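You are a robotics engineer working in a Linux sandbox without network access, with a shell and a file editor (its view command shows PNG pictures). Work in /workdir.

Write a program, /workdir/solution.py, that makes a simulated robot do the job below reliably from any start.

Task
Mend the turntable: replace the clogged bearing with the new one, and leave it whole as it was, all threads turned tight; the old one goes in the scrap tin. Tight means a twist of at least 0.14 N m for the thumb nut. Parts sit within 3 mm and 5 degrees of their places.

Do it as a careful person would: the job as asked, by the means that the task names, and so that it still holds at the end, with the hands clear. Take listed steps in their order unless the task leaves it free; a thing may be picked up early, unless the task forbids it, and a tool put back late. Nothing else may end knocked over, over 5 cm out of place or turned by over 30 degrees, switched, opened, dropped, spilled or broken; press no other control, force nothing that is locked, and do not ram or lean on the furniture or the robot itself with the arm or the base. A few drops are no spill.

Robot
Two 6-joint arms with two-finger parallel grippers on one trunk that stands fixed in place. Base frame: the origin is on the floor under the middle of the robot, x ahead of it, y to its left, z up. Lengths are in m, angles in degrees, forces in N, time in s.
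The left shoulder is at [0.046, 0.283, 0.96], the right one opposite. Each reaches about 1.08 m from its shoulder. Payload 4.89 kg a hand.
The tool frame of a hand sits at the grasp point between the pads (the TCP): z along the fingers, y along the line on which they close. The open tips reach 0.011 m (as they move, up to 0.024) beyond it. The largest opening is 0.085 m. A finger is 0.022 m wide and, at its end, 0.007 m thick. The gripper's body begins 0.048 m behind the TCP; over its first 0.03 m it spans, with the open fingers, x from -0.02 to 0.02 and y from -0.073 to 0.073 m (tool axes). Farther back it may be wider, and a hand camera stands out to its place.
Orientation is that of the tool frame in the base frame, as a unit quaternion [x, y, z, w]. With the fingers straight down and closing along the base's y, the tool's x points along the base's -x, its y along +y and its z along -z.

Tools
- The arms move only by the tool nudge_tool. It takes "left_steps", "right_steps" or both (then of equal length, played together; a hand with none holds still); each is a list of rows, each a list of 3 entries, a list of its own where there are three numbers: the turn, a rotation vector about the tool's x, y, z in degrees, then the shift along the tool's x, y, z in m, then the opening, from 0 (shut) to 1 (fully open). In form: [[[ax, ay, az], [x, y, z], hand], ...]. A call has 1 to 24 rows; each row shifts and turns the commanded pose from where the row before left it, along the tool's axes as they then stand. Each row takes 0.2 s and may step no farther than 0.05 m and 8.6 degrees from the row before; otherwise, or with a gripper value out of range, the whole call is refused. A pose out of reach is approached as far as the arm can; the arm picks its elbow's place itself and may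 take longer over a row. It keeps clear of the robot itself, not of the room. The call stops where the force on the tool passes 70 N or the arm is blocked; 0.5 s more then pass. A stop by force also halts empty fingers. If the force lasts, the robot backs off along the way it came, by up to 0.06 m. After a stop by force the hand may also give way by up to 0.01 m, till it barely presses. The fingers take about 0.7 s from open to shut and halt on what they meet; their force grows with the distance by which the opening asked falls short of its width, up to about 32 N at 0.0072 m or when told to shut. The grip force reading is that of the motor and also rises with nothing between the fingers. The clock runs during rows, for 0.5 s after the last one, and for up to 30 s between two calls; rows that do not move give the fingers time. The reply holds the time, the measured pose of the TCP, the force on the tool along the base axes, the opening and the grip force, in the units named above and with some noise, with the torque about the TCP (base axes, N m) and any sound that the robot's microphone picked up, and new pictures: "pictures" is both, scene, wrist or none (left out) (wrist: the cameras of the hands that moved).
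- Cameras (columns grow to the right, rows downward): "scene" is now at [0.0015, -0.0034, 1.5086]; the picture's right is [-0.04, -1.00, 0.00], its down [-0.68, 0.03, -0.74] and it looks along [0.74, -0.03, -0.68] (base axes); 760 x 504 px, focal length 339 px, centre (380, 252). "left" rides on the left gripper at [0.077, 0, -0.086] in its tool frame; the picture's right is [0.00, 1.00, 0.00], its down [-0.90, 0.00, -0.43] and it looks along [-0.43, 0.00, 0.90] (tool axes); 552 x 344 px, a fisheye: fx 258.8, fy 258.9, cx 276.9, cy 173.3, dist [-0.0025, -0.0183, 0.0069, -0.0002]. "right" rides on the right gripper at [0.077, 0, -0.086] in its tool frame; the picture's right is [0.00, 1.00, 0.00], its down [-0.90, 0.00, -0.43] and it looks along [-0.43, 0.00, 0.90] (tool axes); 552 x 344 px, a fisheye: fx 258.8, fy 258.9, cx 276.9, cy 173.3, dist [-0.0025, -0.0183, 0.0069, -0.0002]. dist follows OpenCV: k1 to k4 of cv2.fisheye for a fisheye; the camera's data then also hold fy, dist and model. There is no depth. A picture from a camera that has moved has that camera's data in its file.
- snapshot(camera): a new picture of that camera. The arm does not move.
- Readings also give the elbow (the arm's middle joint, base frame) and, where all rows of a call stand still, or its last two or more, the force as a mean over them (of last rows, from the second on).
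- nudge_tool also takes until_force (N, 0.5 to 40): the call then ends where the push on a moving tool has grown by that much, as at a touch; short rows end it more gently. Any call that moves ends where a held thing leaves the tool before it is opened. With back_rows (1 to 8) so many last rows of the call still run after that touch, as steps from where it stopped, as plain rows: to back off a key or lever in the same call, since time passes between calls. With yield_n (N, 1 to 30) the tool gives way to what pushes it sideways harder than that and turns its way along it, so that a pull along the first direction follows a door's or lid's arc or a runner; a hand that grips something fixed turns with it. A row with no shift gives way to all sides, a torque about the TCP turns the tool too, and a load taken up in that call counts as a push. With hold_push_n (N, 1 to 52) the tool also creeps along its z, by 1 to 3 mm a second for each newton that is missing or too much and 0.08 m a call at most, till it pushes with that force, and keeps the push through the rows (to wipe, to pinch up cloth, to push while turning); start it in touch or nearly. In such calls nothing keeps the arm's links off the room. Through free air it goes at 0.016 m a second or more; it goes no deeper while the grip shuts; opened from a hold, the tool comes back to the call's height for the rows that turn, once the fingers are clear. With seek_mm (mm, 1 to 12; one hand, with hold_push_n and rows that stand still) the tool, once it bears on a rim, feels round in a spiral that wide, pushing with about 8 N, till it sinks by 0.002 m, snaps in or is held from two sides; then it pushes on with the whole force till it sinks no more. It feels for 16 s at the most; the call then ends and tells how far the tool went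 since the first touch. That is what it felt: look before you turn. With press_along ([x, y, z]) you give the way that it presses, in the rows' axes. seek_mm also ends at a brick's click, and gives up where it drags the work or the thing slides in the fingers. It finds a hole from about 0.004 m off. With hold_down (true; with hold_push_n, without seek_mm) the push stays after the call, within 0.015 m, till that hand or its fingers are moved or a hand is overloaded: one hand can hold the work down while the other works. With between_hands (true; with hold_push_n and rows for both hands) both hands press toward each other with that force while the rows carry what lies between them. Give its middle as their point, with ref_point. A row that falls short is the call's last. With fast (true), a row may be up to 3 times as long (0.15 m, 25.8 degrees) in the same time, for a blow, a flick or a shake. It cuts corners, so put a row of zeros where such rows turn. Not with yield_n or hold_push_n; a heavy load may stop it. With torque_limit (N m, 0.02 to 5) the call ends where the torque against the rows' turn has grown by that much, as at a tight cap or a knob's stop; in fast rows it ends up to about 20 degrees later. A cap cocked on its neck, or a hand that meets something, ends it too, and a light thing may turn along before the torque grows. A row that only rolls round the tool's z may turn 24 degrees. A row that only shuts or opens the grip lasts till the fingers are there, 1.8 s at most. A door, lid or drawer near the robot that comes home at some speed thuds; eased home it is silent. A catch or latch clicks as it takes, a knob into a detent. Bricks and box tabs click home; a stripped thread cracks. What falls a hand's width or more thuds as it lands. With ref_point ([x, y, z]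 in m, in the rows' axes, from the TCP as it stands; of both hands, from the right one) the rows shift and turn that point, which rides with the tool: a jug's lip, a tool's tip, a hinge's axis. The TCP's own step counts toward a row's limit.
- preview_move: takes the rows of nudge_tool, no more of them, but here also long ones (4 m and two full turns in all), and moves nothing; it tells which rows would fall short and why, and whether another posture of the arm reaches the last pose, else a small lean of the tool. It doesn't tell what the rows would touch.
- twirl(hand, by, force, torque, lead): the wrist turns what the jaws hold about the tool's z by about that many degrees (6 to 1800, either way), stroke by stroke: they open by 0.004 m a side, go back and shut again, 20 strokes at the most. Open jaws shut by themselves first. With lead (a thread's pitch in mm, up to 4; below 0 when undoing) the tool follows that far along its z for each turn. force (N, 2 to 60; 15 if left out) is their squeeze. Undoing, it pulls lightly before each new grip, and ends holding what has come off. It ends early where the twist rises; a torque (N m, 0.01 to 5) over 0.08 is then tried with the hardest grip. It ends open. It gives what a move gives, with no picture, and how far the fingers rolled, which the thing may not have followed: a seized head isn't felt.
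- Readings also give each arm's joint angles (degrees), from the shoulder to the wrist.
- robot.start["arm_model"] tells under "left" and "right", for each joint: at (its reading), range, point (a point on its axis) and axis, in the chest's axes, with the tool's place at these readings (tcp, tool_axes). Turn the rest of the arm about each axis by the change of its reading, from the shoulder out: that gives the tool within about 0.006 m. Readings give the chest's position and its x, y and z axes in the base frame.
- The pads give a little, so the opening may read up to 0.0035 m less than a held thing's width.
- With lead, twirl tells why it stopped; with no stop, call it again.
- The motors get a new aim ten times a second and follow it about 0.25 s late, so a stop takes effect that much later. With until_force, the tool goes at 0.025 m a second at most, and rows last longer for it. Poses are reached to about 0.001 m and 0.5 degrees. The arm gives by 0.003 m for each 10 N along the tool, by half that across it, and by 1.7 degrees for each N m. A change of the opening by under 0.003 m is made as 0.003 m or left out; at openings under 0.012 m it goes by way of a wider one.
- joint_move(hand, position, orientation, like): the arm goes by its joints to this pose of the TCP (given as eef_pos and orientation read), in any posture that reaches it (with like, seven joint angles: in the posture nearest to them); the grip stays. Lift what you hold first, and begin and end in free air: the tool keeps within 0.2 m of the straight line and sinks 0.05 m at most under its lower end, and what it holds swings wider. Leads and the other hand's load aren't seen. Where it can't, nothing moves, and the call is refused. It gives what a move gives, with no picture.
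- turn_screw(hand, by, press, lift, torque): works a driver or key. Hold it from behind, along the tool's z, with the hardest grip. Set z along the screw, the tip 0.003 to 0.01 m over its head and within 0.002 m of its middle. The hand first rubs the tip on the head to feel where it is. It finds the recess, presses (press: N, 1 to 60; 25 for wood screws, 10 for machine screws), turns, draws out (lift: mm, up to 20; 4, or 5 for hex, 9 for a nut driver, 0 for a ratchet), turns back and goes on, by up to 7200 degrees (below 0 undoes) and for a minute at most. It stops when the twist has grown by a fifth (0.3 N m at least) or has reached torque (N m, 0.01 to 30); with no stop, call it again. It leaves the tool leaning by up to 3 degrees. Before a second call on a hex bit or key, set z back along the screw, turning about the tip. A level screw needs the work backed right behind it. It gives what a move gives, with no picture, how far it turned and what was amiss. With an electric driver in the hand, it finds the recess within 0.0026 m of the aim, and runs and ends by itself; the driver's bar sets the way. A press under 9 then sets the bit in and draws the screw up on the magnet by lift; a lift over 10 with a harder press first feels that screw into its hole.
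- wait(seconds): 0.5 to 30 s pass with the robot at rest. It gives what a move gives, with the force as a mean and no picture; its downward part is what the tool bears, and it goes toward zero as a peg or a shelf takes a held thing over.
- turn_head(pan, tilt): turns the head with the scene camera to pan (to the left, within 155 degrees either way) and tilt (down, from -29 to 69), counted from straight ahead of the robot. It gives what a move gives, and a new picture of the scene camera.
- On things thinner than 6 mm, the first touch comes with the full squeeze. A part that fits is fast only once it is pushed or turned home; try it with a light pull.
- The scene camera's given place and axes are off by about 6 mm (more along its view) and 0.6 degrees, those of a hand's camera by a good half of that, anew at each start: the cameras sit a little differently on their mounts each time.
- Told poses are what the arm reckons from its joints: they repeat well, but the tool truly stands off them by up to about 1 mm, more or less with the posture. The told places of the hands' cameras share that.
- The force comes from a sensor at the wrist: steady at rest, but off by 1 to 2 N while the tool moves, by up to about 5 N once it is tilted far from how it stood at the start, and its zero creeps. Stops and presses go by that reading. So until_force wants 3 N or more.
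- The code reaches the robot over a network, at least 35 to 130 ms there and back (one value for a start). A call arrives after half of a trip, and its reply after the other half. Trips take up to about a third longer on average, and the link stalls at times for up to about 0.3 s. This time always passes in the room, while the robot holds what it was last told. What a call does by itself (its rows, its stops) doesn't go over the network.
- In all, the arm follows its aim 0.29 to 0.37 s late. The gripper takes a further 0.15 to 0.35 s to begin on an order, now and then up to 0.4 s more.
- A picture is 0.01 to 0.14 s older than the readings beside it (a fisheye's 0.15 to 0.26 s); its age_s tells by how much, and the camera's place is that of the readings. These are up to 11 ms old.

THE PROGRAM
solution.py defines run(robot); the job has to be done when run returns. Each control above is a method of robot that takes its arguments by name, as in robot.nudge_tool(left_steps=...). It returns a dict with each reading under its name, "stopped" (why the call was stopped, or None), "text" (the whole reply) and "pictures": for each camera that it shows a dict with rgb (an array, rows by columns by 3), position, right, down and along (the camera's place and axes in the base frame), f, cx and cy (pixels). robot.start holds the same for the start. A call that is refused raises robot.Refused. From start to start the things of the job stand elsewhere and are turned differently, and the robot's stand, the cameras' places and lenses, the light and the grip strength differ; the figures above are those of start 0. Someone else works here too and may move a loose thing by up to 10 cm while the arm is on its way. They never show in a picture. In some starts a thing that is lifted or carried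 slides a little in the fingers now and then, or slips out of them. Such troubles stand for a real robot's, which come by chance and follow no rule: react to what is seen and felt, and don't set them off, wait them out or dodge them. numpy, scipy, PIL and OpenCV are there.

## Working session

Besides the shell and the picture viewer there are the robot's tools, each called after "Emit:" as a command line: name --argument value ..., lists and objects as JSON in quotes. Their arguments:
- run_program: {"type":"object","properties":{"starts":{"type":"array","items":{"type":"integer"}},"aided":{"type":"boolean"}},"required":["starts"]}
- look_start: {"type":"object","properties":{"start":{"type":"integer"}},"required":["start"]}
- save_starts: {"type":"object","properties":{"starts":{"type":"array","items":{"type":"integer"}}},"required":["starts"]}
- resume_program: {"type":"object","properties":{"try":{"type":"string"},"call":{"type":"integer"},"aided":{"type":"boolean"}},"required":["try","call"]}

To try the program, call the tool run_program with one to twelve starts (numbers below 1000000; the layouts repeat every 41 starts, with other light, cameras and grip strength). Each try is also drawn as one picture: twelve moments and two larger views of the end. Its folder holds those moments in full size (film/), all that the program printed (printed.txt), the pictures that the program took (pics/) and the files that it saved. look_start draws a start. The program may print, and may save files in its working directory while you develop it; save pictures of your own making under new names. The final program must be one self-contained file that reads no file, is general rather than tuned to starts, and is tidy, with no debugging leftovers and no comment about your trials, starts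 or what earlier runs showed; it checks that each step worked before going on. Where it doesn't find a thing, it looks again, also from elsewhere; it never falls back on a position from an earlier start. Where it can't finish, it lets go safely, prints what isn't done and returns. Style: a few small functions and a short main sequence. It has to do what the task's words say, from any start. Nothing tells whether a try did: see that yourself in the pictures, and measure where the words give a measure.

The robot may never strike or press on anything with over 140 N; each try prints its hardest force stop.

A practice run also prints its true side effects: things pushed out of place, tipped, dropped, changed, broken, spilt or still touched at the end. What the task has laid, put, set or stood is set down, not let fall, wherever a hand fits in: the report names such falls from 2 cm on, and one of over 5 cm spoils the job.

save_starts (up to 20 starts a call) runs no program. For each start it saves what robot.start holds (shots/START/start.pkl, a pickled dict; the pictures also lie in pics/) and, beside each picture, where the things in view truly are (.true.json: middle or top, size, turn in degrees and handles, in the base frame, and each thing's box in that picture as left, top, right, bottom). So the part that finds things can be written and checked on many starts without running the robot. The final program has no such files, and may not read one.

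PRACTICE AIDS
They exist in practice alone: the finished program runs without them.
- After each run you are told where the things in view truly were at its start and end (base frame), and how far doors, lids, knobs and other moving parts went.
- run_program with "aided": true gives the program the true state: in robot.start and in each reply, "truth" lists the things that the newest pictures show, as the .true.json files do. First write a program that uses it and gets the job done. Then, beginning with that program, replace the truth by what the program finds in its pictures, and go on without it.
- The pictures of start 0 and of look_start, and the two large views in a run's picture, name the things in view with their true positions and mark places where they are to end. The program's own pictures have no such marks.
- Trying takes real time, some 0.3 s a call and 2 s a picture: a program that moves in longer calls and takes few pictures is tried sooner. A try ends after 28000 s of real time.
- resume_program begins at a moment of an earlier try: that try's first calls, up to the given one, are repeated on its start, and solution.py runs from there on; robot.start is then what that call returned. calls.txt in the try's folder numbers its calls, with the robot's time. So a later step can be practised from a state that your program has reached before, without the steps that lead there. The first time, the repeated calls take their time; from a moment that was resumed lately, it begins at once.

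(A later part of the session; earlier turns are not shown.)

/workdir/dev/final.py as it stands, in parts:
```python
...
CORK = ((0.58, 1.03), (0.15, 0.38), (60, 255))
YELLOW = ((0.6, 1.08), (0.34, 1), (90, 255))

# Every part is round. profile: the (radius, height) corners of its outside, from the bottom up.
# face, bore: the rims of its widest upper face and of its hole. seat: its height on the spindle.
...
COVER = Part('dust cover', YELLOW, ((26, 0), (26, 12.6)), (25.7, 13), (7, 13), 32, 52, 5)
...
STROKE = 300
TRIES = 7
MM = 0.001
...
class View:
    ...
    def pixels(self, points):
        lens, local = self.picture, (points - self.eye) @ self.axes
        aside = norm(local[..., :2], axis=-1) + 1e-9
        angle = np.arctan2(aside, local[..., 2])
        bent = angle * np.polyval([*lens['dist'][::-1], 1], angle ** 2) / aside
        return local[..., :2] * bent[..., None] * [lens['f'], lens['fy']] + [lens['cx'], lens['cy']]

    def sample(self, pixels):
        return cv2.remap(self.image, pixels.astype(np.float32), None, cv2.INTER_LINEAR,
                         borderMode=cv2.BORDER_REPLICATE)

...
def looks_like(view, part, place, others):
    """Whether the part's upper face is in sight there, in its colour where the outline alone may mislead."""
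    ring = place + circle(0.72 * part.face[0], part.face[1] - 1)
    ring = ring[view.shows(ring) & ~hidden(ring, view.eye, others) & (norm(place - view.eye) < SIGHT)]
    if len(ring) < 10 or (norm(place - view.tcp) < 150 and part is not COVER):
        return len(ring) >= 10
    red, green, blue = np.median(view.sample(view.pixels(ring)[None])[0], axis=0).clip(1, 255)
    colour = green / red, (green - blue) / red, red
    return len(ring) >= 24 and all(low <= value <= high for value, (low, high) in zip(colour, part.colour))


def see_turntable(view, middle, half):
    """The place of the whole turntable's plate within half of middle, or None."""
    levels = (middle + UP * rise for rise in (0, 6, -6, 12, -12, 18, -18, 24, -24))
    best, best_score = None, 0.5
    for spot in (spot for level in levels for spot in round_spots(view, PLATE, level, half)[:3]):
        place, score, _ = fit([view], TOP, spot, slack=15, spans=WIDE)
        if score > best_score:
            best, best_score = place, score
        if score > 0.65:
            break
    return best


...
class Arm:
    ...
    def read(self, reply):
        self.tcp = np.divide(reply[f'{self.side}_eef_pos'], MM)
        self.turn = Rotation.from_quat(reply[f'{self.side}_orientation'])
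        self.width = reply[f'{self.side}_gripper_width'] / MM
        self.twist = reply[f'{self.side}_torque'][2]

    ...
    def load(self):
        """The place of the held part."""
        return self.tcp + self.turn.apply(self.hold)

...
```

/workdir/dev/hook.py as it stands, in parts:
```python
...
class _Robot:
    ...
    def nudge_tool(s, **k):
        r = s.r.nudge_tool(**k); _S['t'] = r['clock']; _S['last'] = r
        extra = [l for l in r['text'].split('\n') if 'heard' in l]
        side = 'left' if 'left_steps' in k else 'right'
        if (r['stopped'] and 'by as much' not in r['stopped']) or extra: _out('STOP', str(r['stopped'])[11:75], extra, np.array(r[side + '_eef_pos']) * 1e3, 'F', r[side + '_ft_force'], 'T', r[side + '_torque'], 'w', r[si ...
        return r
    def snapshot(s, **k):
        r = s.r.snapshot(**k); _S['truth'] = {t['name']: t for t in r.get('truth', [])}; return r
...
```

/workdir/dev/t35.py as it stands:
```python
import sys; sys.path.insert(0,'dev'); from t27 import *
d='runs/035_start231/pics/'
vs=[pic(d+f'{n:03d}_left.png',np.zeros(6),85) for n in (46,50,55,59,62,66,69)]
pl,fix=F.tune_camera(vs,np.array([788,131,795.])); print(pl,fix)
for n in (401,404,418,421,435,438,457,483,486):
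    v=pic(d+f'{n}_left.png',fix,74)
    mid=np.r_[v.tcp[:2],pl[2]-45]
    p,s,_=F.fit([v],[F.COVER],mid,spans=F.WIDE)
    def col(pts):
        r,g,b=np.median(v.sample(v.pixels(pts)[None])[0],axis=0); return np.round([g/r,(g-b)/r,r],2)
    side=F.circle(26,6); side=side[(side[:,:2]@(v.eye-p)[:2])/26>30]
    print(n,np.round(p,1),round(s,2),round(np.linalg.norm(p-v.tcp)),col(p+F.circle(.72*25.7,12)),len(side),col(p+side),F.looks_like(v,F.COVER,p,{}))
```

View /tmp/a.png

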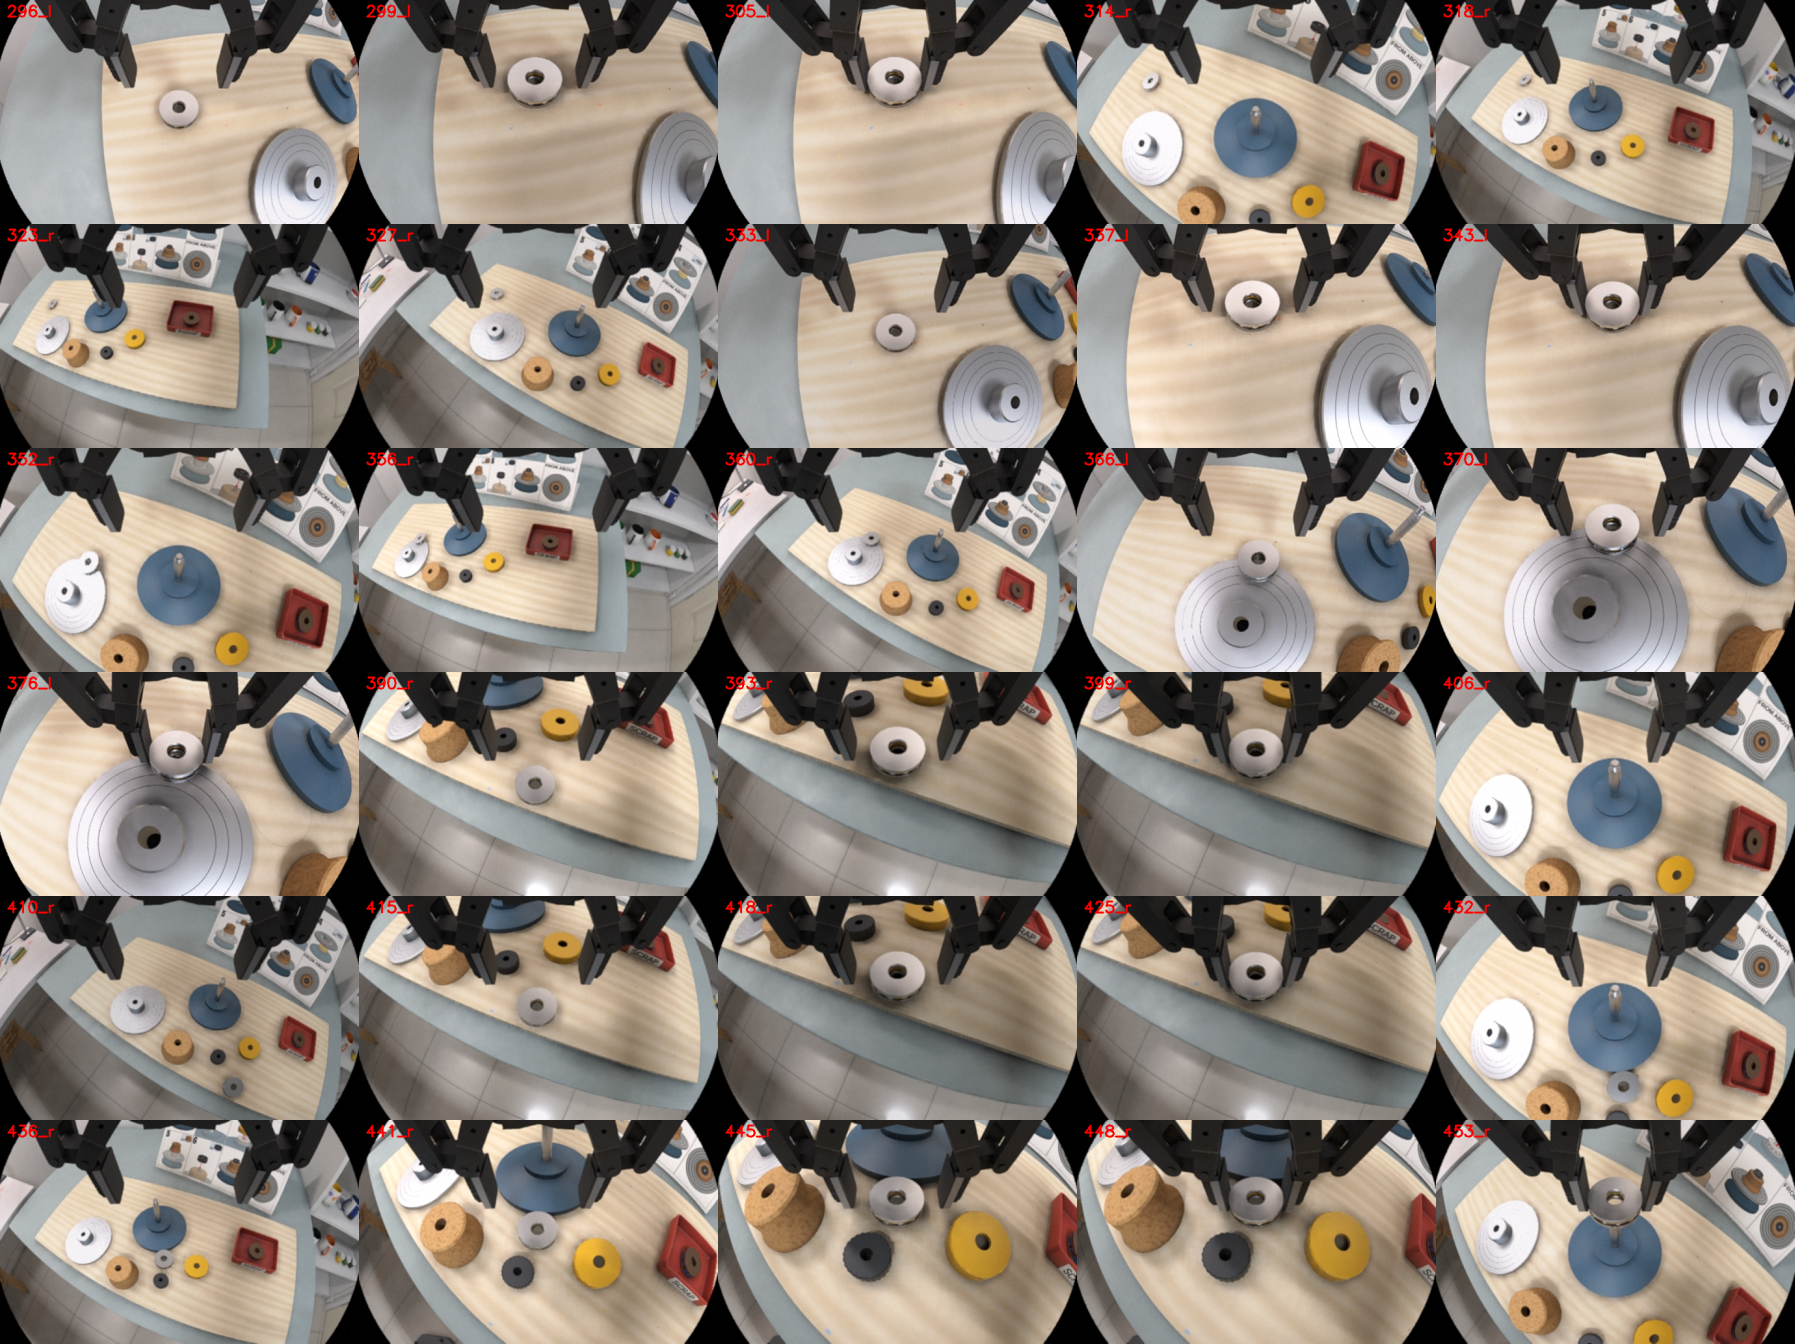

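```bash
cd /workdir && grep -h "slipped" runs/0[23]*/printed.txt | sort | uniq -c; grep -h -B1 "TROUBLE.*slipped" runs/03*/out.txt runs/02[5-7]*/out.txt | cut -c1-170 | head -40
```

```text
      1     raise Trouble(f'the {part.name} slipped out of the fingers')
      1 <run_path>.Trouble: the new bearing slipped out of the fingers
      4 Trouble: the clogged bearing slipped out of the fingers.
      1 Trouble: the cork chuck slipped out of the fingers.
     17 Trouble: the new bearing slipped out of the fingers.
      5 Trouble: the ringed plate slipped out of the fingers.
      2 Trouble: the thumb nut slipped out of the fingers.
 395.7     STOP row 4 (left hand): the held thing left the tool; the commanded p [] [931.6 160.2 835.9] F [0.2, -0.9, -0.8] T [0.09, 0.02, -0.01] w 0.0
 395.7     TROUBLE the new bearing slipped out of the fingers
--
 451.9     STOP row 6 (left hand): the held thing left the tool; the commanded p [] [933.7 158.7 856.5] F [0.1, -0.7, -0.7] T [0.09, 0.0, -0.03] w 0.0168
 451.9     TROUBLE the new bearing slipped out of the fingers
--
 417.9     STOP row 8 (left hand): the held thing left the tool; the commanded p ['heard: thud'] [758.2  21.9 893. ] F [0.1, 0.4, 0.0] T [-0.06, 0.02, -0.01] w 0.0
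 417.9     TROUBLE the new bearing slipped out of the fingers
--
 421.9     STOP row 5 (left hand): the held thing left the tool; the commanded p [] [887.6 229.8 838. ] F [0.0, 0.1, -0.4] T [-0.03, 0.01, -0.01] w 0.0304
 421.9     TROUBLE the new bearing slipped out of the fingers
--
 296.0    STOP row 7 (left hand): the held thing left the tool; the commanded p [] [814.7  -0.3 913.6] F [0.4, -0.2, -0.3] T [0.03, 0.07, -0.02] w 0.0028
 296.0    TROUBLE the ringed plate slipped out of the fingers
--
 151.5    STOP row 9 (left hand): the held thing left the tool; the commanded p ['heard: thud'] [740.7 104.9 895.5] F [0.7, -0.8, -0.5] T [0.11, 0.1, -0.03] w 0.0
 151.5    TROUBLE the new bearing slipped out of the fingers
--
 283.6   STOP row 5 (left hand): the held thing left the tool; the commanded p [] [835.7 474.9 832.1] F [0.1, 0.9, -0.5] T [-0.11, 0.0, -0.04] w 0.0
 283.6   TROUBLE the new bearing slipped out of the fingers
--
 335.5   STOP row 8 (left hand): the held thing left the tool; the commanded p ['heard: thud'] [769.8 212.5 889.2] F [0.0, 1.1, 0.2] T [-0.13, 0.01, -0.03] w 0.0144
 335.5   TROUBLE the new bearing slipped out of the fingers
--
 282.7    STOP row 5 (left hand): the held thing left the tool; the commanded p [] [814.6  -0.3 896.9] F [0.0, 0.0, 0.2] T [0.03, -0.02, 0.02] w 0.0247
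 282.7    TROUBLE the ringed plate slipped out of the fingers
--
 384.8   STOP row 7 (right hand): the held thing left the tool; the commanded  ['heard: thud'] [ 825.1 -206.3  892.9] F [0.5, -0.1, -0.5] T [0.01, 0.08, 0.01] w 0.0129
 384.8   TROUBLE the clogged bearing slipped out of the fingers
--
 348.4   STOP row 7 (right hand): the held thing left the tool; the commanded  ['heard: thud'] [ 823.  -199.9  895.5] F [0.0, -0.4, 0.5] T [0.06, 0.0, 0.0] w 0.0
 348.4   TROUBLE the clogged bearing slipped out of the fingers
```

```bash
cd /workdir && cp dev/final.py dev/final_035.py && python - <<'E'
s=open('dev/final.py').read()
old=s[s.index("    if len(ring) < 10 or (norm(place - view.tcp) < 150"):s.index("def see_turntable")]
new='''    if len(ring) < 10:
        return False
    red, green, blue = np.median(view.sample(view.pixels(ring)[None])[0], axis=0).clip(1, 255)
    colour, distance = (green / red, (green - blue) / red, red), norm(place - view.tcp)
    if distance < 150:  # close by, a sheen pales the colours, and only the cover has to be told from a bearing
        return part is not COVER or distance < 50 or colour[1] > PALEST_YELLOW
    return len(ring) >= 24 and all(low <= value <= high for value, (low, high) in zip(colour, part.colour))


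'''
s=s.replace(old,new).replace("YELLOW = ((0.6, 1.08), (0.34, 1), (90, 255))\n","YELLOW = ((0.6, 1.08), (0.34, 1), (90, 255))\nPALEST_YELLOW = 0.26\n").replace("TRIES = 7","TRIES = 10")
open('dev/final.py','w').write(s)
E
diff dev/final_035.py dev/final.py; awk 'length>120' dev/final.py; python dev/t35.py; python - <<'E'
import pickle
R=pickle.load(open('/tmp/cov.pkl','rb'))
for k in ('cover','clogged bearing','new bearing'):
    A=[r[7] for r in R if r[3]==k and 50<=r[4]<150 and r[9]>=10]
    print(k,len(A),'pass',sum(a>0.26 for a in A),round(min(A),2),round(max(A),2))
E
cp dev/final.py solution.py; python -m py_compile solution.py
```

```text
22a23
> PALEST_YELLOW = 0.26
47c48
< TRIES = 7
---
> TRIES = 10
224,225c225,226
<     if len(ring) < 10 or (norm(place - view.tcp) < 150 and part is not COVER):
<         return len(ring) >= 10
---
>     if len(ring) < 10:
>         return False
227c228,230
<     colour = green / red, (green - blue) / red, red
---
>     colour, distance = (green / red, (green - blue) / red, red), norm(place - view.tcp)
>     if distance < 150:  # close by, a sheen pales the colours, and only the cover has to be told from a bearing
>         return part is not COVER or distance < 50 or colour[1] > PALEST_YELLOW
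[787.73 130.44 793.61] [ 0.08 -3.72 -1.59 -0.37  0.02  0.09]
401 [663.3  91.1 748.6] 0.99 80 [  0.81   0.42 254.4 ] 18 [  0.73   0.39 167.72] True
404 [663.3  90.4 748.6] 0.8 25 [  0.79   0.3  200.07] 18 [  0.72   0.43 107.05] True
418 [663.1  90.9 748.6] 0.96 80 [  0.79   0.41 245.44] 18 [  0.73   0.4  153.82] True
421 [663.2  90.7 748.6] 0.78 25 [  0.79   0.29 190.24] 19 [  0.71   0.42 105.07] True
435 [662.9  91.  748.6] 0.93 80 [  0.8    0.41 250.82] 18 [  0.71   0.38 159.78] True
438 [663.3  90.8 748.6] 0.76 25 [  0.8    0.29 196.5 ] 19 [  0.72   0.45 106.27] True
457 [664.3  89.7 748.6] 0.96 80 [  0.85   0.44 254.56] 19 [  0.74   0.39 169.28] True
483 [607.4 117.2 748.6] 0.92 80 [  0.83   0.47 254.52] 18 [  0.73   0.4  164.13] True
486 [607.7 117.6 748.6] 0.79 25 [  0.77   0.35 211.88] 19 [ 0.71  0.44 95.97] True
cover 115 pass 115 0.29 0.65
clogged bearing 443 pass 0 0.07 0.23
new bearing 334 pass 0 -0.06 0.12
```

Emit:
run_program --starts '[1010,2047,3150,4421,5309,6178,7264,8095,9342,10483,11596,12718]'

```text
start 1010: the program ran to its end; ended at 746 s after 461 calls; force stops 0; side effects: none; picture: runs/036_start1010/film.png
truly, at the start (base frame, m): new bearing middle [0.938, 0.149, 0.756], turned -125.0 degrees; ringed plate middle [0.788, 0.131, 0.81], turned -135.0 degrees; cork chuck middle [0.788, 0.131, 0.822], turned -135.0 degrees; thumb nut middle [0.788, 0.131, 0.851], turned -135.0 degrees; scrap tin top [0.633, -0.053, 0.754], turned -135.0 degrees; scrap tin middle [0.633, -0.053, 0.762], turned -135.0 degrees; repair ware board middle [0.774, 0.145, 0.745], turned -135.0 degrees; turntable foot middle [0.788, 0.131, 0.802], turned -135.0 degrees
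truly, at the end (base frame, m): ringed plate middle [0.788, 0.132, 0.81], turned -135.0 degrees; cork chuck middle [0.788, 0.131, 0.822], turned -135.0 degrees; thumb nut middle [0.788, 0.131, 0.851], turned 114.0 degrees; clogged bearing middle [0.632, -0.053, 0.76], turned 133.0 degrees; scrap tin top [0.633, -0.053, 0.754], turned -135.0 degrees
The turntable is mended.

start 2047: the program ran to its end; ended at 700 s after 456 calls; force stops 0; side effects: none; picture: runs/036_start2047/film.png
truly, at the start (base frame, m): new bearing middle [0.828, 0.102, 0.756], turned 38.0 degrees; ringed plate middle [0.865, -0.05, 0.81], turned -90.0 degrees; cork chuck middle [0.865, -0.05, 0.822], turned -90.0 degrees; thumb nut middle [0.865, -0.05, 0.851], turned -90.0 degrees; scrap tin top [0.885, -0.29, 0.754], turned -90.0 degrees; scrap tin middle [0.885, -0.29, 0.762], turned -90.0 degrees; repair ware board middle [0.845, -0.05, 0.745], turned -90.0 degrees; turntable foot middle [0.865, -0.05, 0.802], turned -90.0 degrees
truly, at the end (base frame, m): new bearing middle [0.865, -0.051, 0.786], turned 23.0 degrees; ringed plate middle [0.865, -0.051, 0.81], turned -91.0 degrees; cork chuck middle [0.865, -0.051, 0.822], turned -90.0 degrees; thumb nut middle [0.865, -0.05, 0.851], turned 154.0 degrees; clogged bearing middle [0.885, -0.29, 0.76], turned -114.0 degrees; scrap tin top [0.885, -0.29, 0.754], turned -90.0 degrees
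The turntable is mended.

start 3150: the program ran to its end; ended at 728 s after 457 calls; force stops 0; side effects: none; picture: runs/036_start3150/film.png
truly, at the start (base frame, m): new bearing middle [0.921, 0.278, 0.756], turned -47.0 degrees; ringed plate middle [0.865, 0.05, 0.81], turned -90.0 degrees; cork chuck middle [0.865, 0.05, 0.822], turned -90.0 degrees; thumb nut middle [0.865, 0.05, 0.851], turned -90.0 degrees; scrap tin top [0.885, -0.19, 0.754], turned -90.0 degrees; scrap tin middle [0.885, -0.19, 0.762], turned -90.0 degrees
truly, at the end (base frame, m): ringed plate middle [0.866, 0.049, 0.81], turned -90.0 degrees; cork chuck middle [0.865, 0.05, 0.822], turned -90.0 degrees; thumb nut middle [0.865, 0.05, 0.851], turned 153.0 degrees; clogged bearing middle [0.883, -0.19, 0.76], turned -130.0 degrees; scrap tin top [0.885, -0.19, 0.754], turned -90.0 degrees
The turntable is mended.

start 4421: the program ran to its end; ended at 714 s after 446 calls; force stops 0; side effects: none; picture: runs/036_start4421/film.png
truly, at the start (base frame, m): new bearing middle [0.921, 0.278, 0.756], turned -47.0 degrees; ringed plate middle [0.865, 0.05, 0.81], turned -90.0 degrees; cork chuck middle [0.865, 0.05, 0.822], turned -90.0 degrees; thumb nut middle [0.865, 0.05, 0.851], turned -90.0 degrees; scrap tin top [0.885, -0.19, 0.754], turned -90.0 degrees; scrap tin middle [0.885, -0.19, 0.762], turned -90.0 degrees
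truly, at the end (base frame, m): ringed plate middle [0.865, 0.05, 0.81], turned -91.0 degrees; cork chuck middle [0.864, 0.05, 0.822], turned -90.0 degrees; thumb nut middle [0.865, 0.05, 0.851], turned 153.0 degrees; clogged bearing middle [0.883, -0.19, 0.76], turned -130.0 degrees; scrap tin top [0.885, -0.19, 0.754], turned -90.0 degrees
The turntable is mended.

start 5309: the program ran to its end; ended at 695 s after 446 calls; force stops 0; side effects: none; picture: runs/036_start5309/film.png
truly, at the start (base frame, m): new bearing middle [0.838, 0.287, 0.756], turned 6.0 degrees; ringed plate middle [0.815, 0.0, 0.81], turned -90.0 degrees; cork chuck middle [0.815, 0.0, 0.822], turned -90.0 degrees; thumb nut middle [0.815, 0.0, 0.851], turned -90.0 degrees; scrap tin top [0.835, -0.24, 0.754], turned -90.0 degrees; scrap tin middle [0.835, -0.24, 0.762], turned -90.0 degrees
truly, at the end (base frame, m): ringed plate middle [0.814, 0.0, 0.81], turned -90.0 degrees; cork chuck middle [0.814, 0.0, 0.822], turned -90.0 degrees; thumb nut middle [0.815, 0.0, 0.851], turned 156.0 degrees; clogged bearing middle [0.837, -0.239, 0.76], turned -120.0 degrees; scrap tin top [0.835, -0.24, 0.754], turned -90.0 degrees
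Trouble: the thumb nut is not as it was.
The turntable is mended.

start 6178: the program ran to its end; ended at 766 s after 481 calls; force stops 0; side effects: none; picture: runs/036_start6178/film.png
truly, at the start (base frame, m): new bearing middle [0.9, 0.32, 0.756], turned 119.0 degrees; ringed plate middle [0.815, 0.1, 0.81], turned -90.0 degrees; cork chuck middle [0.815, 0.1, 0.822], turned -90.0 degrees; thumb nut middle [0.815, 0.1, 0.851], turned -90.0 degrees; scrap tin top [0.835, -0.14, 0.754], turned -90.0 degrees; scrap tin middle [0.835, -0.14, 0.762], turned -90.0 degrees; turntable foot middle [0.815, 0.1, 0.802], turned -90.0 degrees; repair ware board middle [0.795, 0.1, 0.745], turned -90.0 degrees
truly, at the end (base frame, m): ringed plate middle [0.816, 0.1, 0.81], turned -90.0 degrees; cork chuck middle [0.815, 0.099, 0.822], turned -90.0 degrees; thumb nut middle [0.815, 0.1, 0.851], turned -6.0 degrees; clogged bearing middle [0.834, -0.14, 0.76], turned -104.0 degrees; scrap tin top [0.835, -0.14, 0.754], turned -90.0 degrees
The turntable is mended.

start 7264: the program ran to its end; ended at 696 s after 437 calls; force stops 0; side effects: none; picture: runs/036_start7264/film.png
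truly, at the start (base frame, m): new bearing middle [0.865, 0.31, 0.756], turned -141.0 degrees; ringed plate middle [0.815, 0.05, 0.81], turned -90.0 degrees; cork chuck middle [0.815, 0.05, 0.822], turned -90.0 degrees; thumb nut middle [0.815, 0.05, 0.851], turned -90.0 degrees; scrap tin top [0.835, -0.19, 0.754], turned -90.0 degrees; scrap tin middle [0.835, -0.19, 0.762], turned -90.0 degrees; repair ware board middle [0.795, 0.05, 0.745], turned -90.0 degrees; turntable foot middle [0.815, 0.05, 0.802], turned -90.0 degrees
truly, at the end (base frame, m): ringed plate middle [0.814, 0.05, 0.81], turned -90.0 degrees; cork chuck middle [0.814, 0.05, 0.822], turned -91.0 degrees; thumb nut middle [0.815, 0.05, 0.851], turned 152.0 degrees; clogged bearing middle [0.835, -0.189, 0.76], turned -122.0 degrees; scrap tin top [0.835, -0.19, 0.754], turned -90.0 degrees
The turntable is mended.

start 8095: the program ran to its end; ended at 732 s after 438 calls; force stops 0; side effects: none; picture: runs/036_start8095/film.png
truly, at the start (base frame, m): new bearing middle [0.753, 0.206, 0.756], turned 63.0 degrees; ringed plate middle [0.815, -0.05, 0.81], turned -90.0 degrees; cork chuck middle [0.815, -0.05, 0.822], turned -90.0 degrees; thumb nut middle [0.815, -0.05, 0.851], turned -90.0 degrees; scrap tin top [0.835, -0.29, 0.754], turned -90.0 degrees; repair ware board middle [0.795, -0.05, 0.745], turned -90.0 degrees; turntable foot middle [0.815, -0.05, 0.802], turned -90.0 degrees; scrap tin middle [0.835, -0.29, 0.762], turned -90.0 degrees
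truly, at the end (base frame, m): ringed plate middle [0.815, -0.05, 0.81], turned -87.0 degrees; cork chuck middle [0.815, -0.049, 0.822], turned -90.0 degrees; thumb nut middle [0.815, -0.05, 0.851], turned 160.0 degrees; clogged bearing middle [0.834, -0.29, 0.76], turned -117.0 degrees; scrap tin top [0.835, -0.29, 0.754], turned -90.0 degrees
The turntable is mended.

start 9342: the program ran to its end; ended at 700 s after 455 calls; force stops 0; side effects: none; picture: runs/036_start9342/film.png
truly, at the start (base frame, m): new bearing middle [0.934, 0.159, 0.756], turned -119.0 degrees; ringed plate middle [0.865, -0.05, 0.81], turned -90.0 degrees; cork chuck middle [0.865, -0.05, 0.822], turned -90.0 degrees; thumb nut middle [0.865, -0.05, 0.851], turned -90.0 degrees; scrap tin top [0.885, -0.29, 0.754], turned -90.0 degrees; scrap tin middle [0.885, -0.29, 0.762], turned -90.0 degrees
truly, at the end (base frame, m): new bearing middle [0.865, -0.051, 0.786], turned -142.0 degrees; ringed plate middle [0.865, -0.05, 0.81], turned -90.0 degrees; cork chuck middle [0.865, -0.051, 0.822], turned -90.0 degrees; thumb nut middle [0.865, -0.05, 0.851], turned 161.0 degrees; clogged bearing middle [0.885, -0.29, 0.76], turned -115.0 degrees; scrap tin top [0.885, -0.29, 0.754], turned -90.0 degrees
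The turntable is mended.

start 10483: the program ran to its end; ended at 729 s after 464 calls; force stops 0; side effects: none; picture: runs/036_start10483/film.png
truly, at the start (base frame, m): new bearing middle [0.9, 0.32, 0.756], turned 119.0 degrees; ringed plate middle [0.815, 0.1, 0.81], turned -90.0 degrees; cork chuck middle [0.815, 0.1, 0.822], turned -90.0 degrees; thumb nut middle [0.815, 0.1, 0.851], turned -90.0 degrees; scrap tin top [0.835, -0.14, 0.754], turned -90.0 degrees; scrap tin middle [0.835, -0.14, 0.762], turned -90.0 degrees
truly, at the end (base frame, m): ringed plate middle [0.815, 0.1, 0.81], turned -90.0 degrees; cork chuck middle [0.815, 0.1, 0.822], turned -95.0 degrees; thumb nut middle [0.815, 0.1, 0.851], turned 152.0 degrees; clogged bearing middle [0.834, -0.141, 0.76], turned -102.0 degrees; scrap tin top [0.835, -0.14, 0.754], turned -90.0 degrees
The turntable is mended.

start 11596: the program ran to its end; ended at 706 s after 447 calls; force stops 0; side effects: none; picture: runs/036_start11596/film.png
truly, at the start (base frame, m): new bearing middle [0.921, 0.278, 0.756], turned -47.0 degrees; ringed plate middle [0.865, 0.05, 0.81], turned -90.0 degrees; cork chuck middle [0.865, 0.05, 0.822], turned -90.0 degrees; thumb nut middle [0.865, 0.05, 0.851], turned -90.0 degrees; scrap tin top [0.885, -0.19, 0.754], turned -90.0 degrees
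truly, at the end (base frame, m): ringed plate middle [0.866, 0.05, 0.81], turned -90.0 degrees; cork chuck middle [0.865, 0.049, 0.822], turned -90.0 degrees; thumb nut middle [0.865, 0.05, 0.851], turned 156.0 degrees; clogged bearing middle [0.883, -0.19, 0.76], turned -129.0 degrees; scrap tin top [0.885, -0.19, 0.754], turned -90.0 degrees
The turntable is mended.

start 12718: the program ran to its end; ended at 743 s after 439 calls; force stops 0; side effects: none; picture: runs/036_start12718/film.png
truly, at the start (base frame, m): new bearing middle [0.851, 0.327, 0.756], turned 50.0 degrees; ringed plate middle [0.815, 0.1, 0.81], turned -90.0 degrees; cork chuck middle [0.815, 0.1, 0.822], turned -90.0 degrees; thumb nut middle [0.815, 0.1, 0.851], turned -90.0 degrees; scrap tin top [0.835, -0.14, 0.754], turned -90.0 degrees; scrap tin middle [0.835, -0.14, 0.762], turned -90.0 degrees; turntable foot middle [0.815, 0.1, 0.802], turned -90.0 degrees
truly, at the end (base frame, m): ringed plate middle [0.815, 0.1, 0.81], turned -90.0 degrees; cork chuck middle [0.815, 0.1, 0.822], turned -91.0 degrees; thumb nut middle [0.815, 0.1, 0.851], turned 152.0 degrees; clogged bearing middle [0.834, -0.14, 0.76], turned -102.0 degrees; scrap tin top [0.835, -0.14, 0.754], turned -90.0 degrees
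The turntable is mended.
```

```bash
cd /workdir && for s in 6178 10483; do echo $s; tail -125 runs/036_start$s/calls.txt | awk '{printf "%s:%.1f%s ", $1, $2-p, ($4=="snapshot"?"S":""); p=$2}'; echo; done; python - <<'E'
import cv2,numpy as np,glob
ims=[]
for s in (6178,10483):
  for f in sorted(glob.glob(f'/workdir/runs/036_start{s}/pics/*.png'))[-8:]:
    im=cv2.imread(f)[::-1,::-1].copy()
    cv2.putText(im,f'{s} '+f.split('/')[-1][:5],(10,25),0,0.8,(0,0,255),2); ims.append(cv2.resize(im,None,fx=.8,fy=.8,interpolation=cv2.INTER_AREA))
cv2.imwrite('/tmp/a.png',np.vstack([np.hstack(ims[i:i+4]) for i in range(0,16,4)]))
E
```

```text
6178
357:568.4 358:4.3 359:1.6 360:1.7 361:1.2 362:1.0 363:0.1S 364:2.2 365:1.4 366:3.1 367:1.0 368:0.1S 369:3.2 370:1.0 371:0.1S 372:1.2 373:1.6 374:0.9 375:0.1S 376:5.2 377:2.6 378:1.9 379:2.2 380:0.9 381:0.1S 382:1.2 383:1.2 384:1.1 385:2.5 386:1.2 387:1.2 388:1.0 389:0.0S 390:1.2 391:1.2 392:1.2 393:1.6 394:1.2 395:1.2 396:1.0 397:0.1S 398:1.1 399:1.2 400:1.2 401:1.6 402:1.2 403:3.4 404:1.6 405:1.2 406:1.4 407:3.3 408:1.2 409:1.2 410:1.1 411:1.2 412:1.6 413:3.3 414:1.6 415:3.4 416:1.1 417:1.2 418:1.2 419:1.1 420:2.3 421:3.3 422:1.4 423:3.4 424:1.2 425:1.2 426:1.1 427:1.2 428:1.6 429:3.5 430:1.8 431:3.4 432:1.1 433:1.2 434:1.2 435:1.1 436:2.3 437:3.3 438:1.6 439:3.4 440:1.1 441:1.6 442:3.4 443:1.3 444:3.4 445:1.2 446:1.1 447:1.2 448:1.1 449:1.4 450:3.4 451:1.6 452:3.3 453:1.2 454:1.1 455:1.2 456:1.2 457:2.2 458:2.8 459:1.4 460:1.0 461:2.0 462:1.2 463:1.2 464:1.1 465:1.2 466:2.2 467:1.0 468:0.9 469:1.0 470:1.0 471:0.9 472:1.0 473:1.0 474:0.9 475:1.4 476:1.4 477:1.3 478:1.2 479:1.0 480:0.1S 481:3.7 
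10483
340:535.0 341:0.1S 342:1.2 343:1.2 344:1.1 345:2.0 346:1.0 347:0.0S 348:5.2 349:2.5 350:2.0 351:0.9 352:0.1S 353:1.2 354:1.1 355:1.1 356:4.4 357:1.7 358:1.8 359:1.1 360:1.0 361:0.0S 362:2.0 363:1.3 364:3.2 365:0.9 366:0.1S 367:3.0 368:0.9 369:0.1S 370:1.2 371:1.1 372:1.3 373:1.5 374:1.0 375:0.0S 376:5.2 377:2.5 378:1.8 379:2.1 380:1.0 381:0.0S 382:1.2 383:1.1 384:1.2 385:2.6 386:1.1 387:3.4 388:1.6 389:1.2 390:1.3 391:3.3 392:1.2 393:1.3 394:3.4 395:1.3 396:3.4 397:1.1 398:1.1 399:1.2 400:1.1 401:1.6 402:3.3 403:1.5 404:3.4 405:1.1 406:1.2 407:1.1 408:1.2 409:1.5 410:3.3 411:1.4 412:3.3 413:1.2 414:1.1 415:1.2 416:1.1 417:1.5 418:3.4 419:1.3 420:3.4 421:1.1 422:1.2 423:1.1 424:1.1 425:1.6 426:3.3 427:1.4 428:3.4 429:1.2 430:1.1 431:1.2 432:1.1 433:2.0 434:3.4 435:1.3 436:3.4 437:1.1 438:1.1 439:1.2 440:1.1 441:1.6 442:1.4 443:1.3 444:1.0 445:0.9 446:1.2 447:1.1 448:1.1 449:1.2 450:1.5 451:1.0 452:0.9 453:0.9 454:1.0 455:0.9 456:1.0 457:0.9 458:1.4 459:1.3 460:1.4 461:1.2 462:0.9 463:0.1S 464:3.7 
```

View /tmp/a.png

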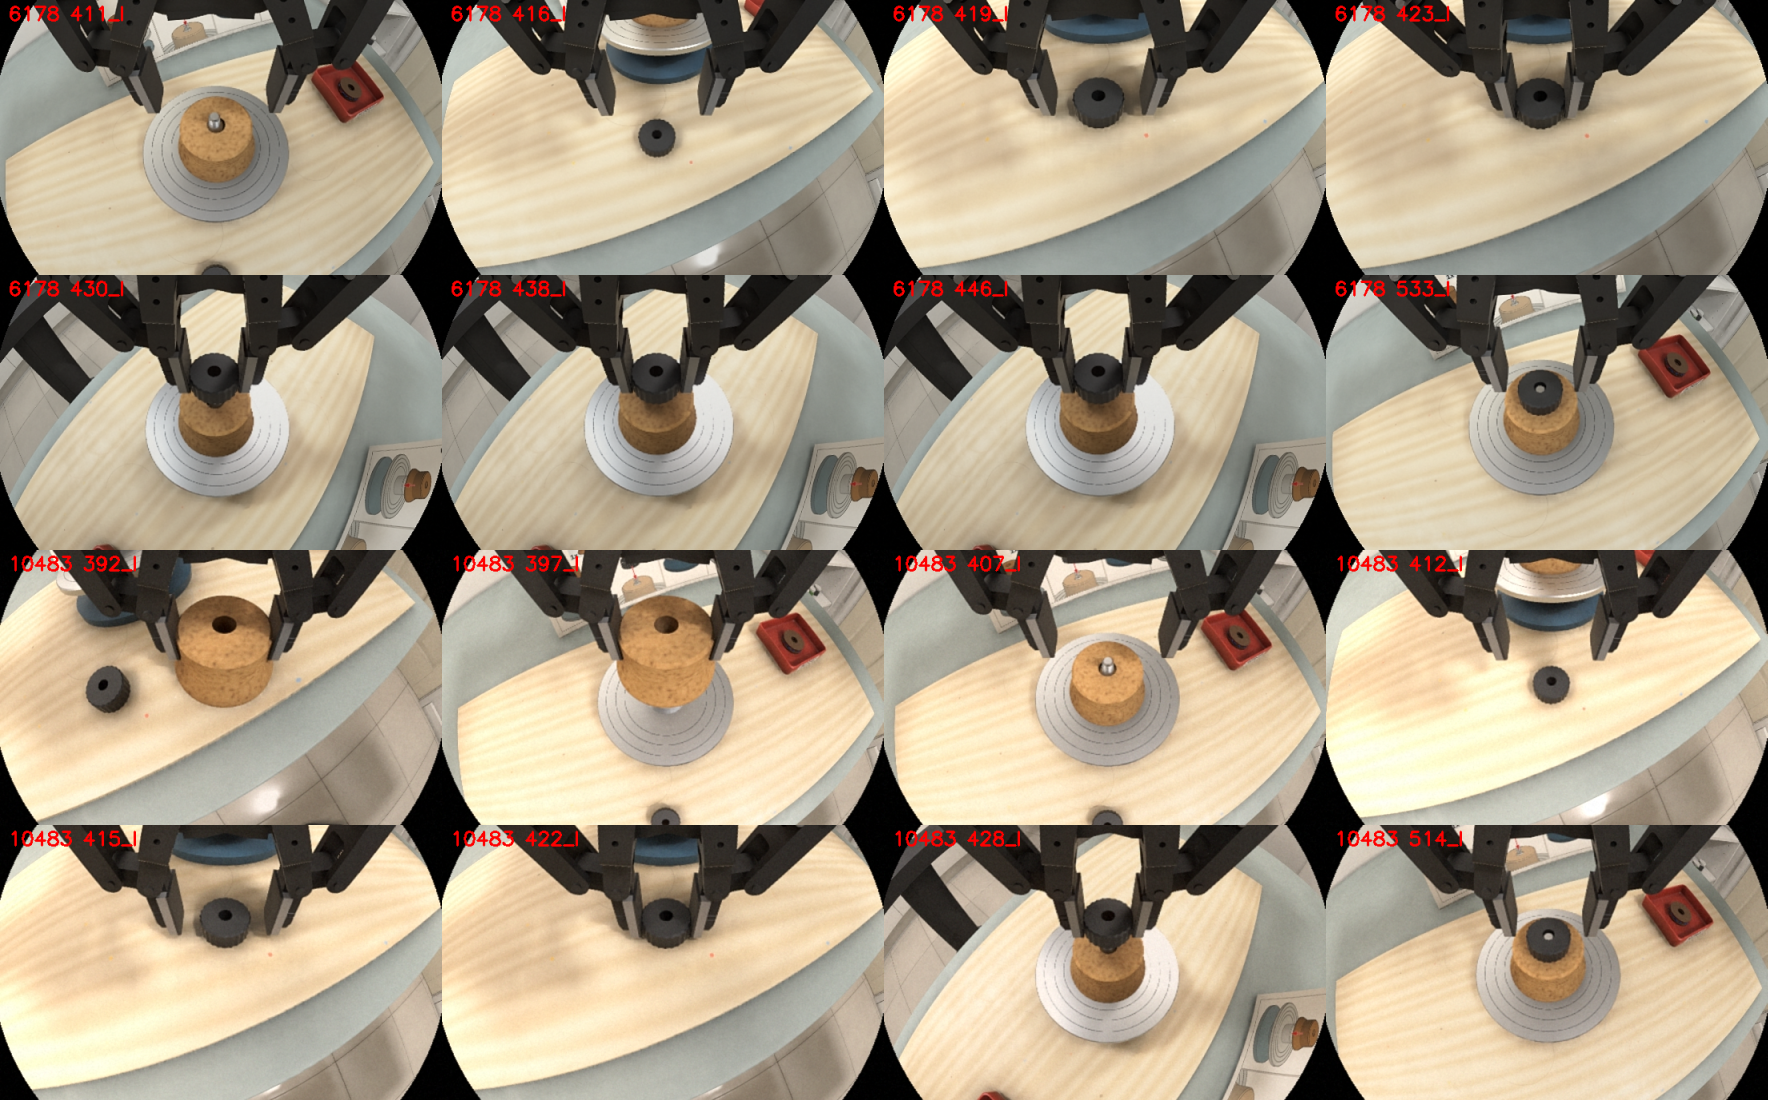

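```bash
cd /workdir && cat > solution.py <<'E'
def run(robot):
    def nut():
        r = robot.snapshot(camera='left')
        return [(t.get('turn'), t['centre'], t.get('tilt'), {k: v for k, v in t.items() if 'yaw' in k or 'deg' in k}) for t in r['truth'] if t['name'] == 'thumb nut']
    s = robot.start
    print('held', s['left_torque'], s['left_gripper_width'], s['left_eef_pos'], nut())
    r = robot.nudge_tool(left_steps=[[[0, 0, 0], [0, 0, 0], 0.5]]); print('open', r['left_torque'])
    r = robot.nudge_tool(left_steps=[[[0, 0, 0], [0, 0, 0], 0]]); print('regrip', r['left_torque'], nut())
    for i in range(6):
        r = robot.nudge_tool(left_steps=[[[0, 0, 2], [0, 0, 0], 0]]); print(2 * i + 2, r['left_torque'][2], nut())
        if r['left_torque'][2] > 0.3: break
E
```

```text
(no output)
```

Emit:
resume_program --try "036_start6178" --call 474 --aided true

```text
start 6178: the program ran to its end; ended at 766 s after 16 calls; force stops 0; side effects: chuck nut is still touched; picture: runs/037_start6178/film.png
truly, at the start (base frame, m): new bearing middle [0.9, 0.32, 0.756], turned 119.0 degrees; ringed plate middle [0.815, 0.1, 0.81], turned -90.0 degrees; cork chuck middle [0.815, 0.1, 0.822], turned -90.0 degrees; thumb nut middle [0.815, 0.1, 0.851], turned -90.0 degrees; scrap tin top [0.835, -0.14, 0.754], turned -90.0 degrees; scrap tin middle [0.835, -0.14, 0.762], turned -90.0 degrees; turntable foot middle [0.815, 0.1, 0.802], turned -90.0 degrees; repair ware board middle [0.795, 0.1, 0.745], turned -90.0 degrees
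truly, at the end (base frame, m): ringed plate middle [0.816, 0.1, 0.81], turned -90.0 degrees; cork chuck middle [0.815, 0.099, 0.822], turned -90.0 degrees; thumb nut middle [0.815, 0.1, 0.851], turned -16.0 degrees; clogged bearing middle [0.834, -0.14, 0.76], turned -104.0 degrees; scrap tin top [0.835, -0.14, 0.754], turned -90.0 degrees; turntable foot middle [0.815, 0.1, 0.802], turned -90.0 degrees; repair ware board middle [0.795, 0.1, 0.745], turned -90.0 degrees; scrap tin middle [0.835, -0.14, 0.762], turned -90.0 degrees; turntable leaflet middle [1.122, 0.016, 0.873], turned -83.0 degrees
held [-0.02, 0.18, 0.23] 0.0313 [0.8151, 0.0996, 0.8698] [(None, [0.815, 0.1, 0.851], 0, {'yaw': -6.0})]
open [-0.02, 0.11, 0.02]
regrip [0.0, 0.17, 0.06] [(None, [0.815, 0.1, 0.851], 0, {'yaw': -6.0})]
2 0.24 [(None, [0.815, 0.1, 0.851], 0, {'yaw': -8.0})]
4 0.25 [(None, [0.815, 0.1, 0.851], 0, {'yaw': -9.0})]
6 0.26 [(None, [0.815, 0.1, 0.851], 0, {'yaw': -11.0})]
8 0.27 [(None, [0.815, 0.1, 0.851], 0, {'yaw': -13.0})]
10 0.26 [(None, [0.815, 0.1, 0.851], 0, {'yaw': -16.0})]
12 0.66 [(None, [0.815, 0.1, 0.851], 0, {'yaw': -16.0})]
```

```bash
cd /workdir && cp dev/final.py solution.py && cmp solution.py runs/036_start1010/solution.py && echo "same as tested" && python - <<'E'
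import cv2,numpy as np,glob
ims=[]
for d in sorted(glob.glob('runs/036_*')):
    im=cv2.imread(sorted(glob.glob(d+'/film/*.png'))[-1]); h,w=im.shape[:2]
    im=cv2.resize(im[int(h*.2):int(h*.8),int(w*.2):int(w*.8)],(456,302))
    cv2.putText(im,d.split('start')[1],(10,25),0,0.8,(0,0,255),2); ims.append(im)
cv2.imwrite('/tmp/a.png',np.vstack([np.hstack(ims[i:i+4]) for i in range(0,12,4)]))
E
```

```text
same as tested
```

View /tmp/a.png

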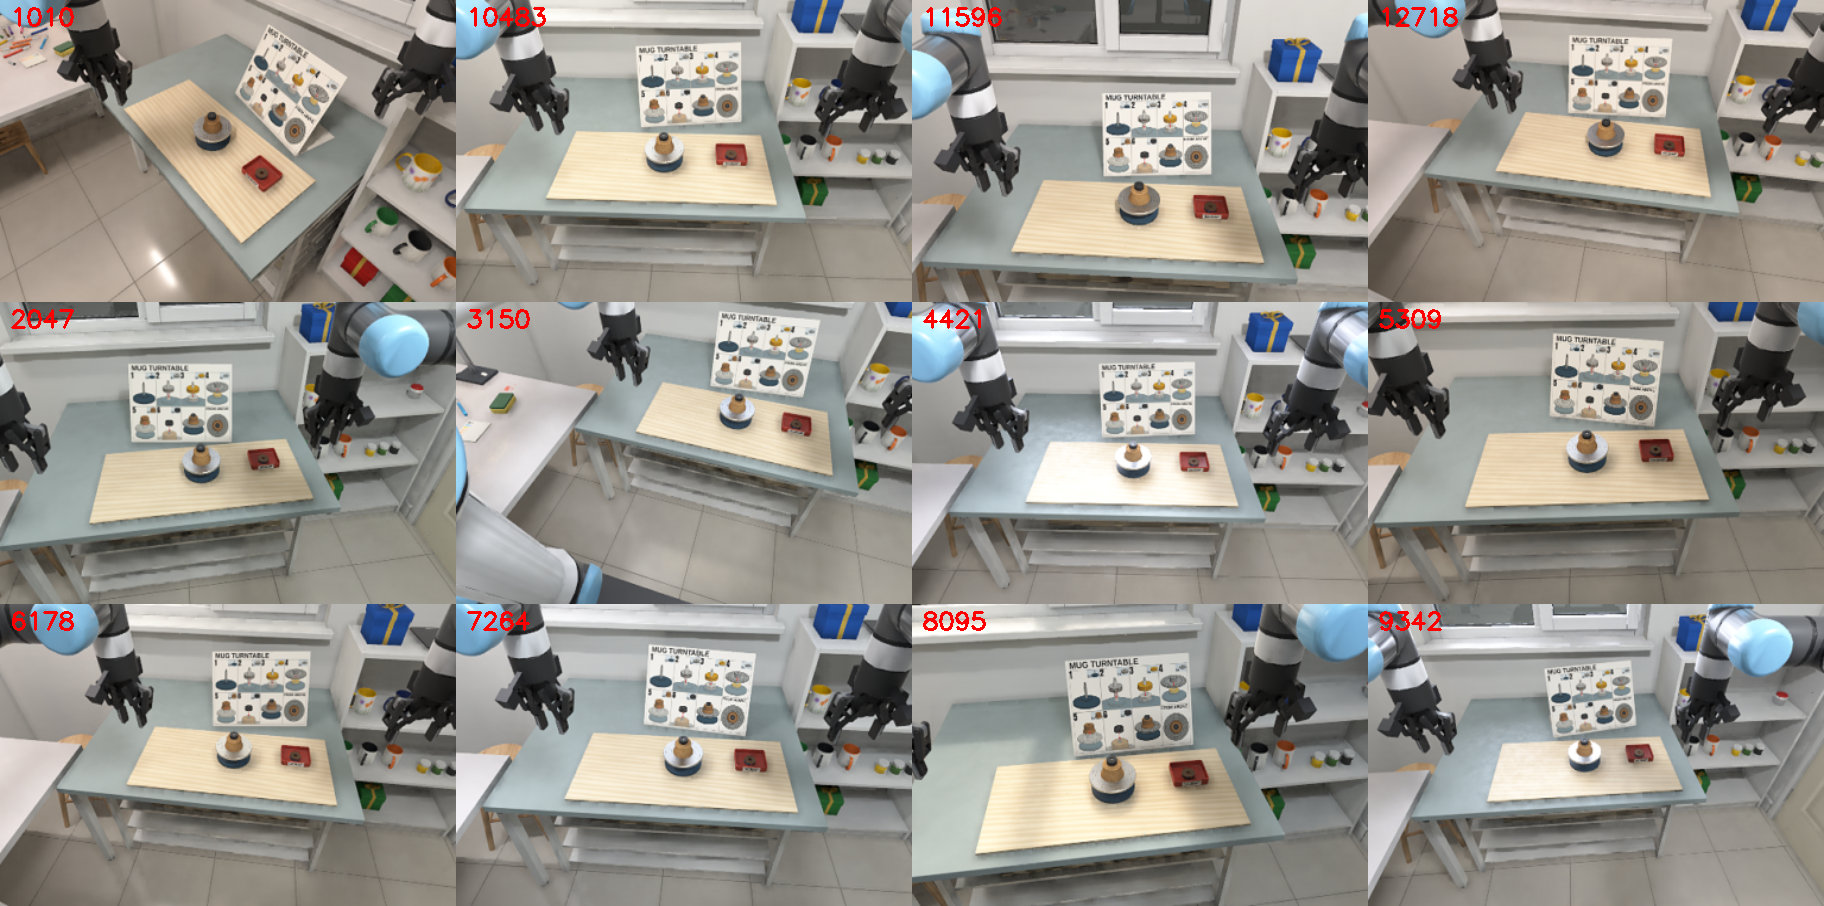

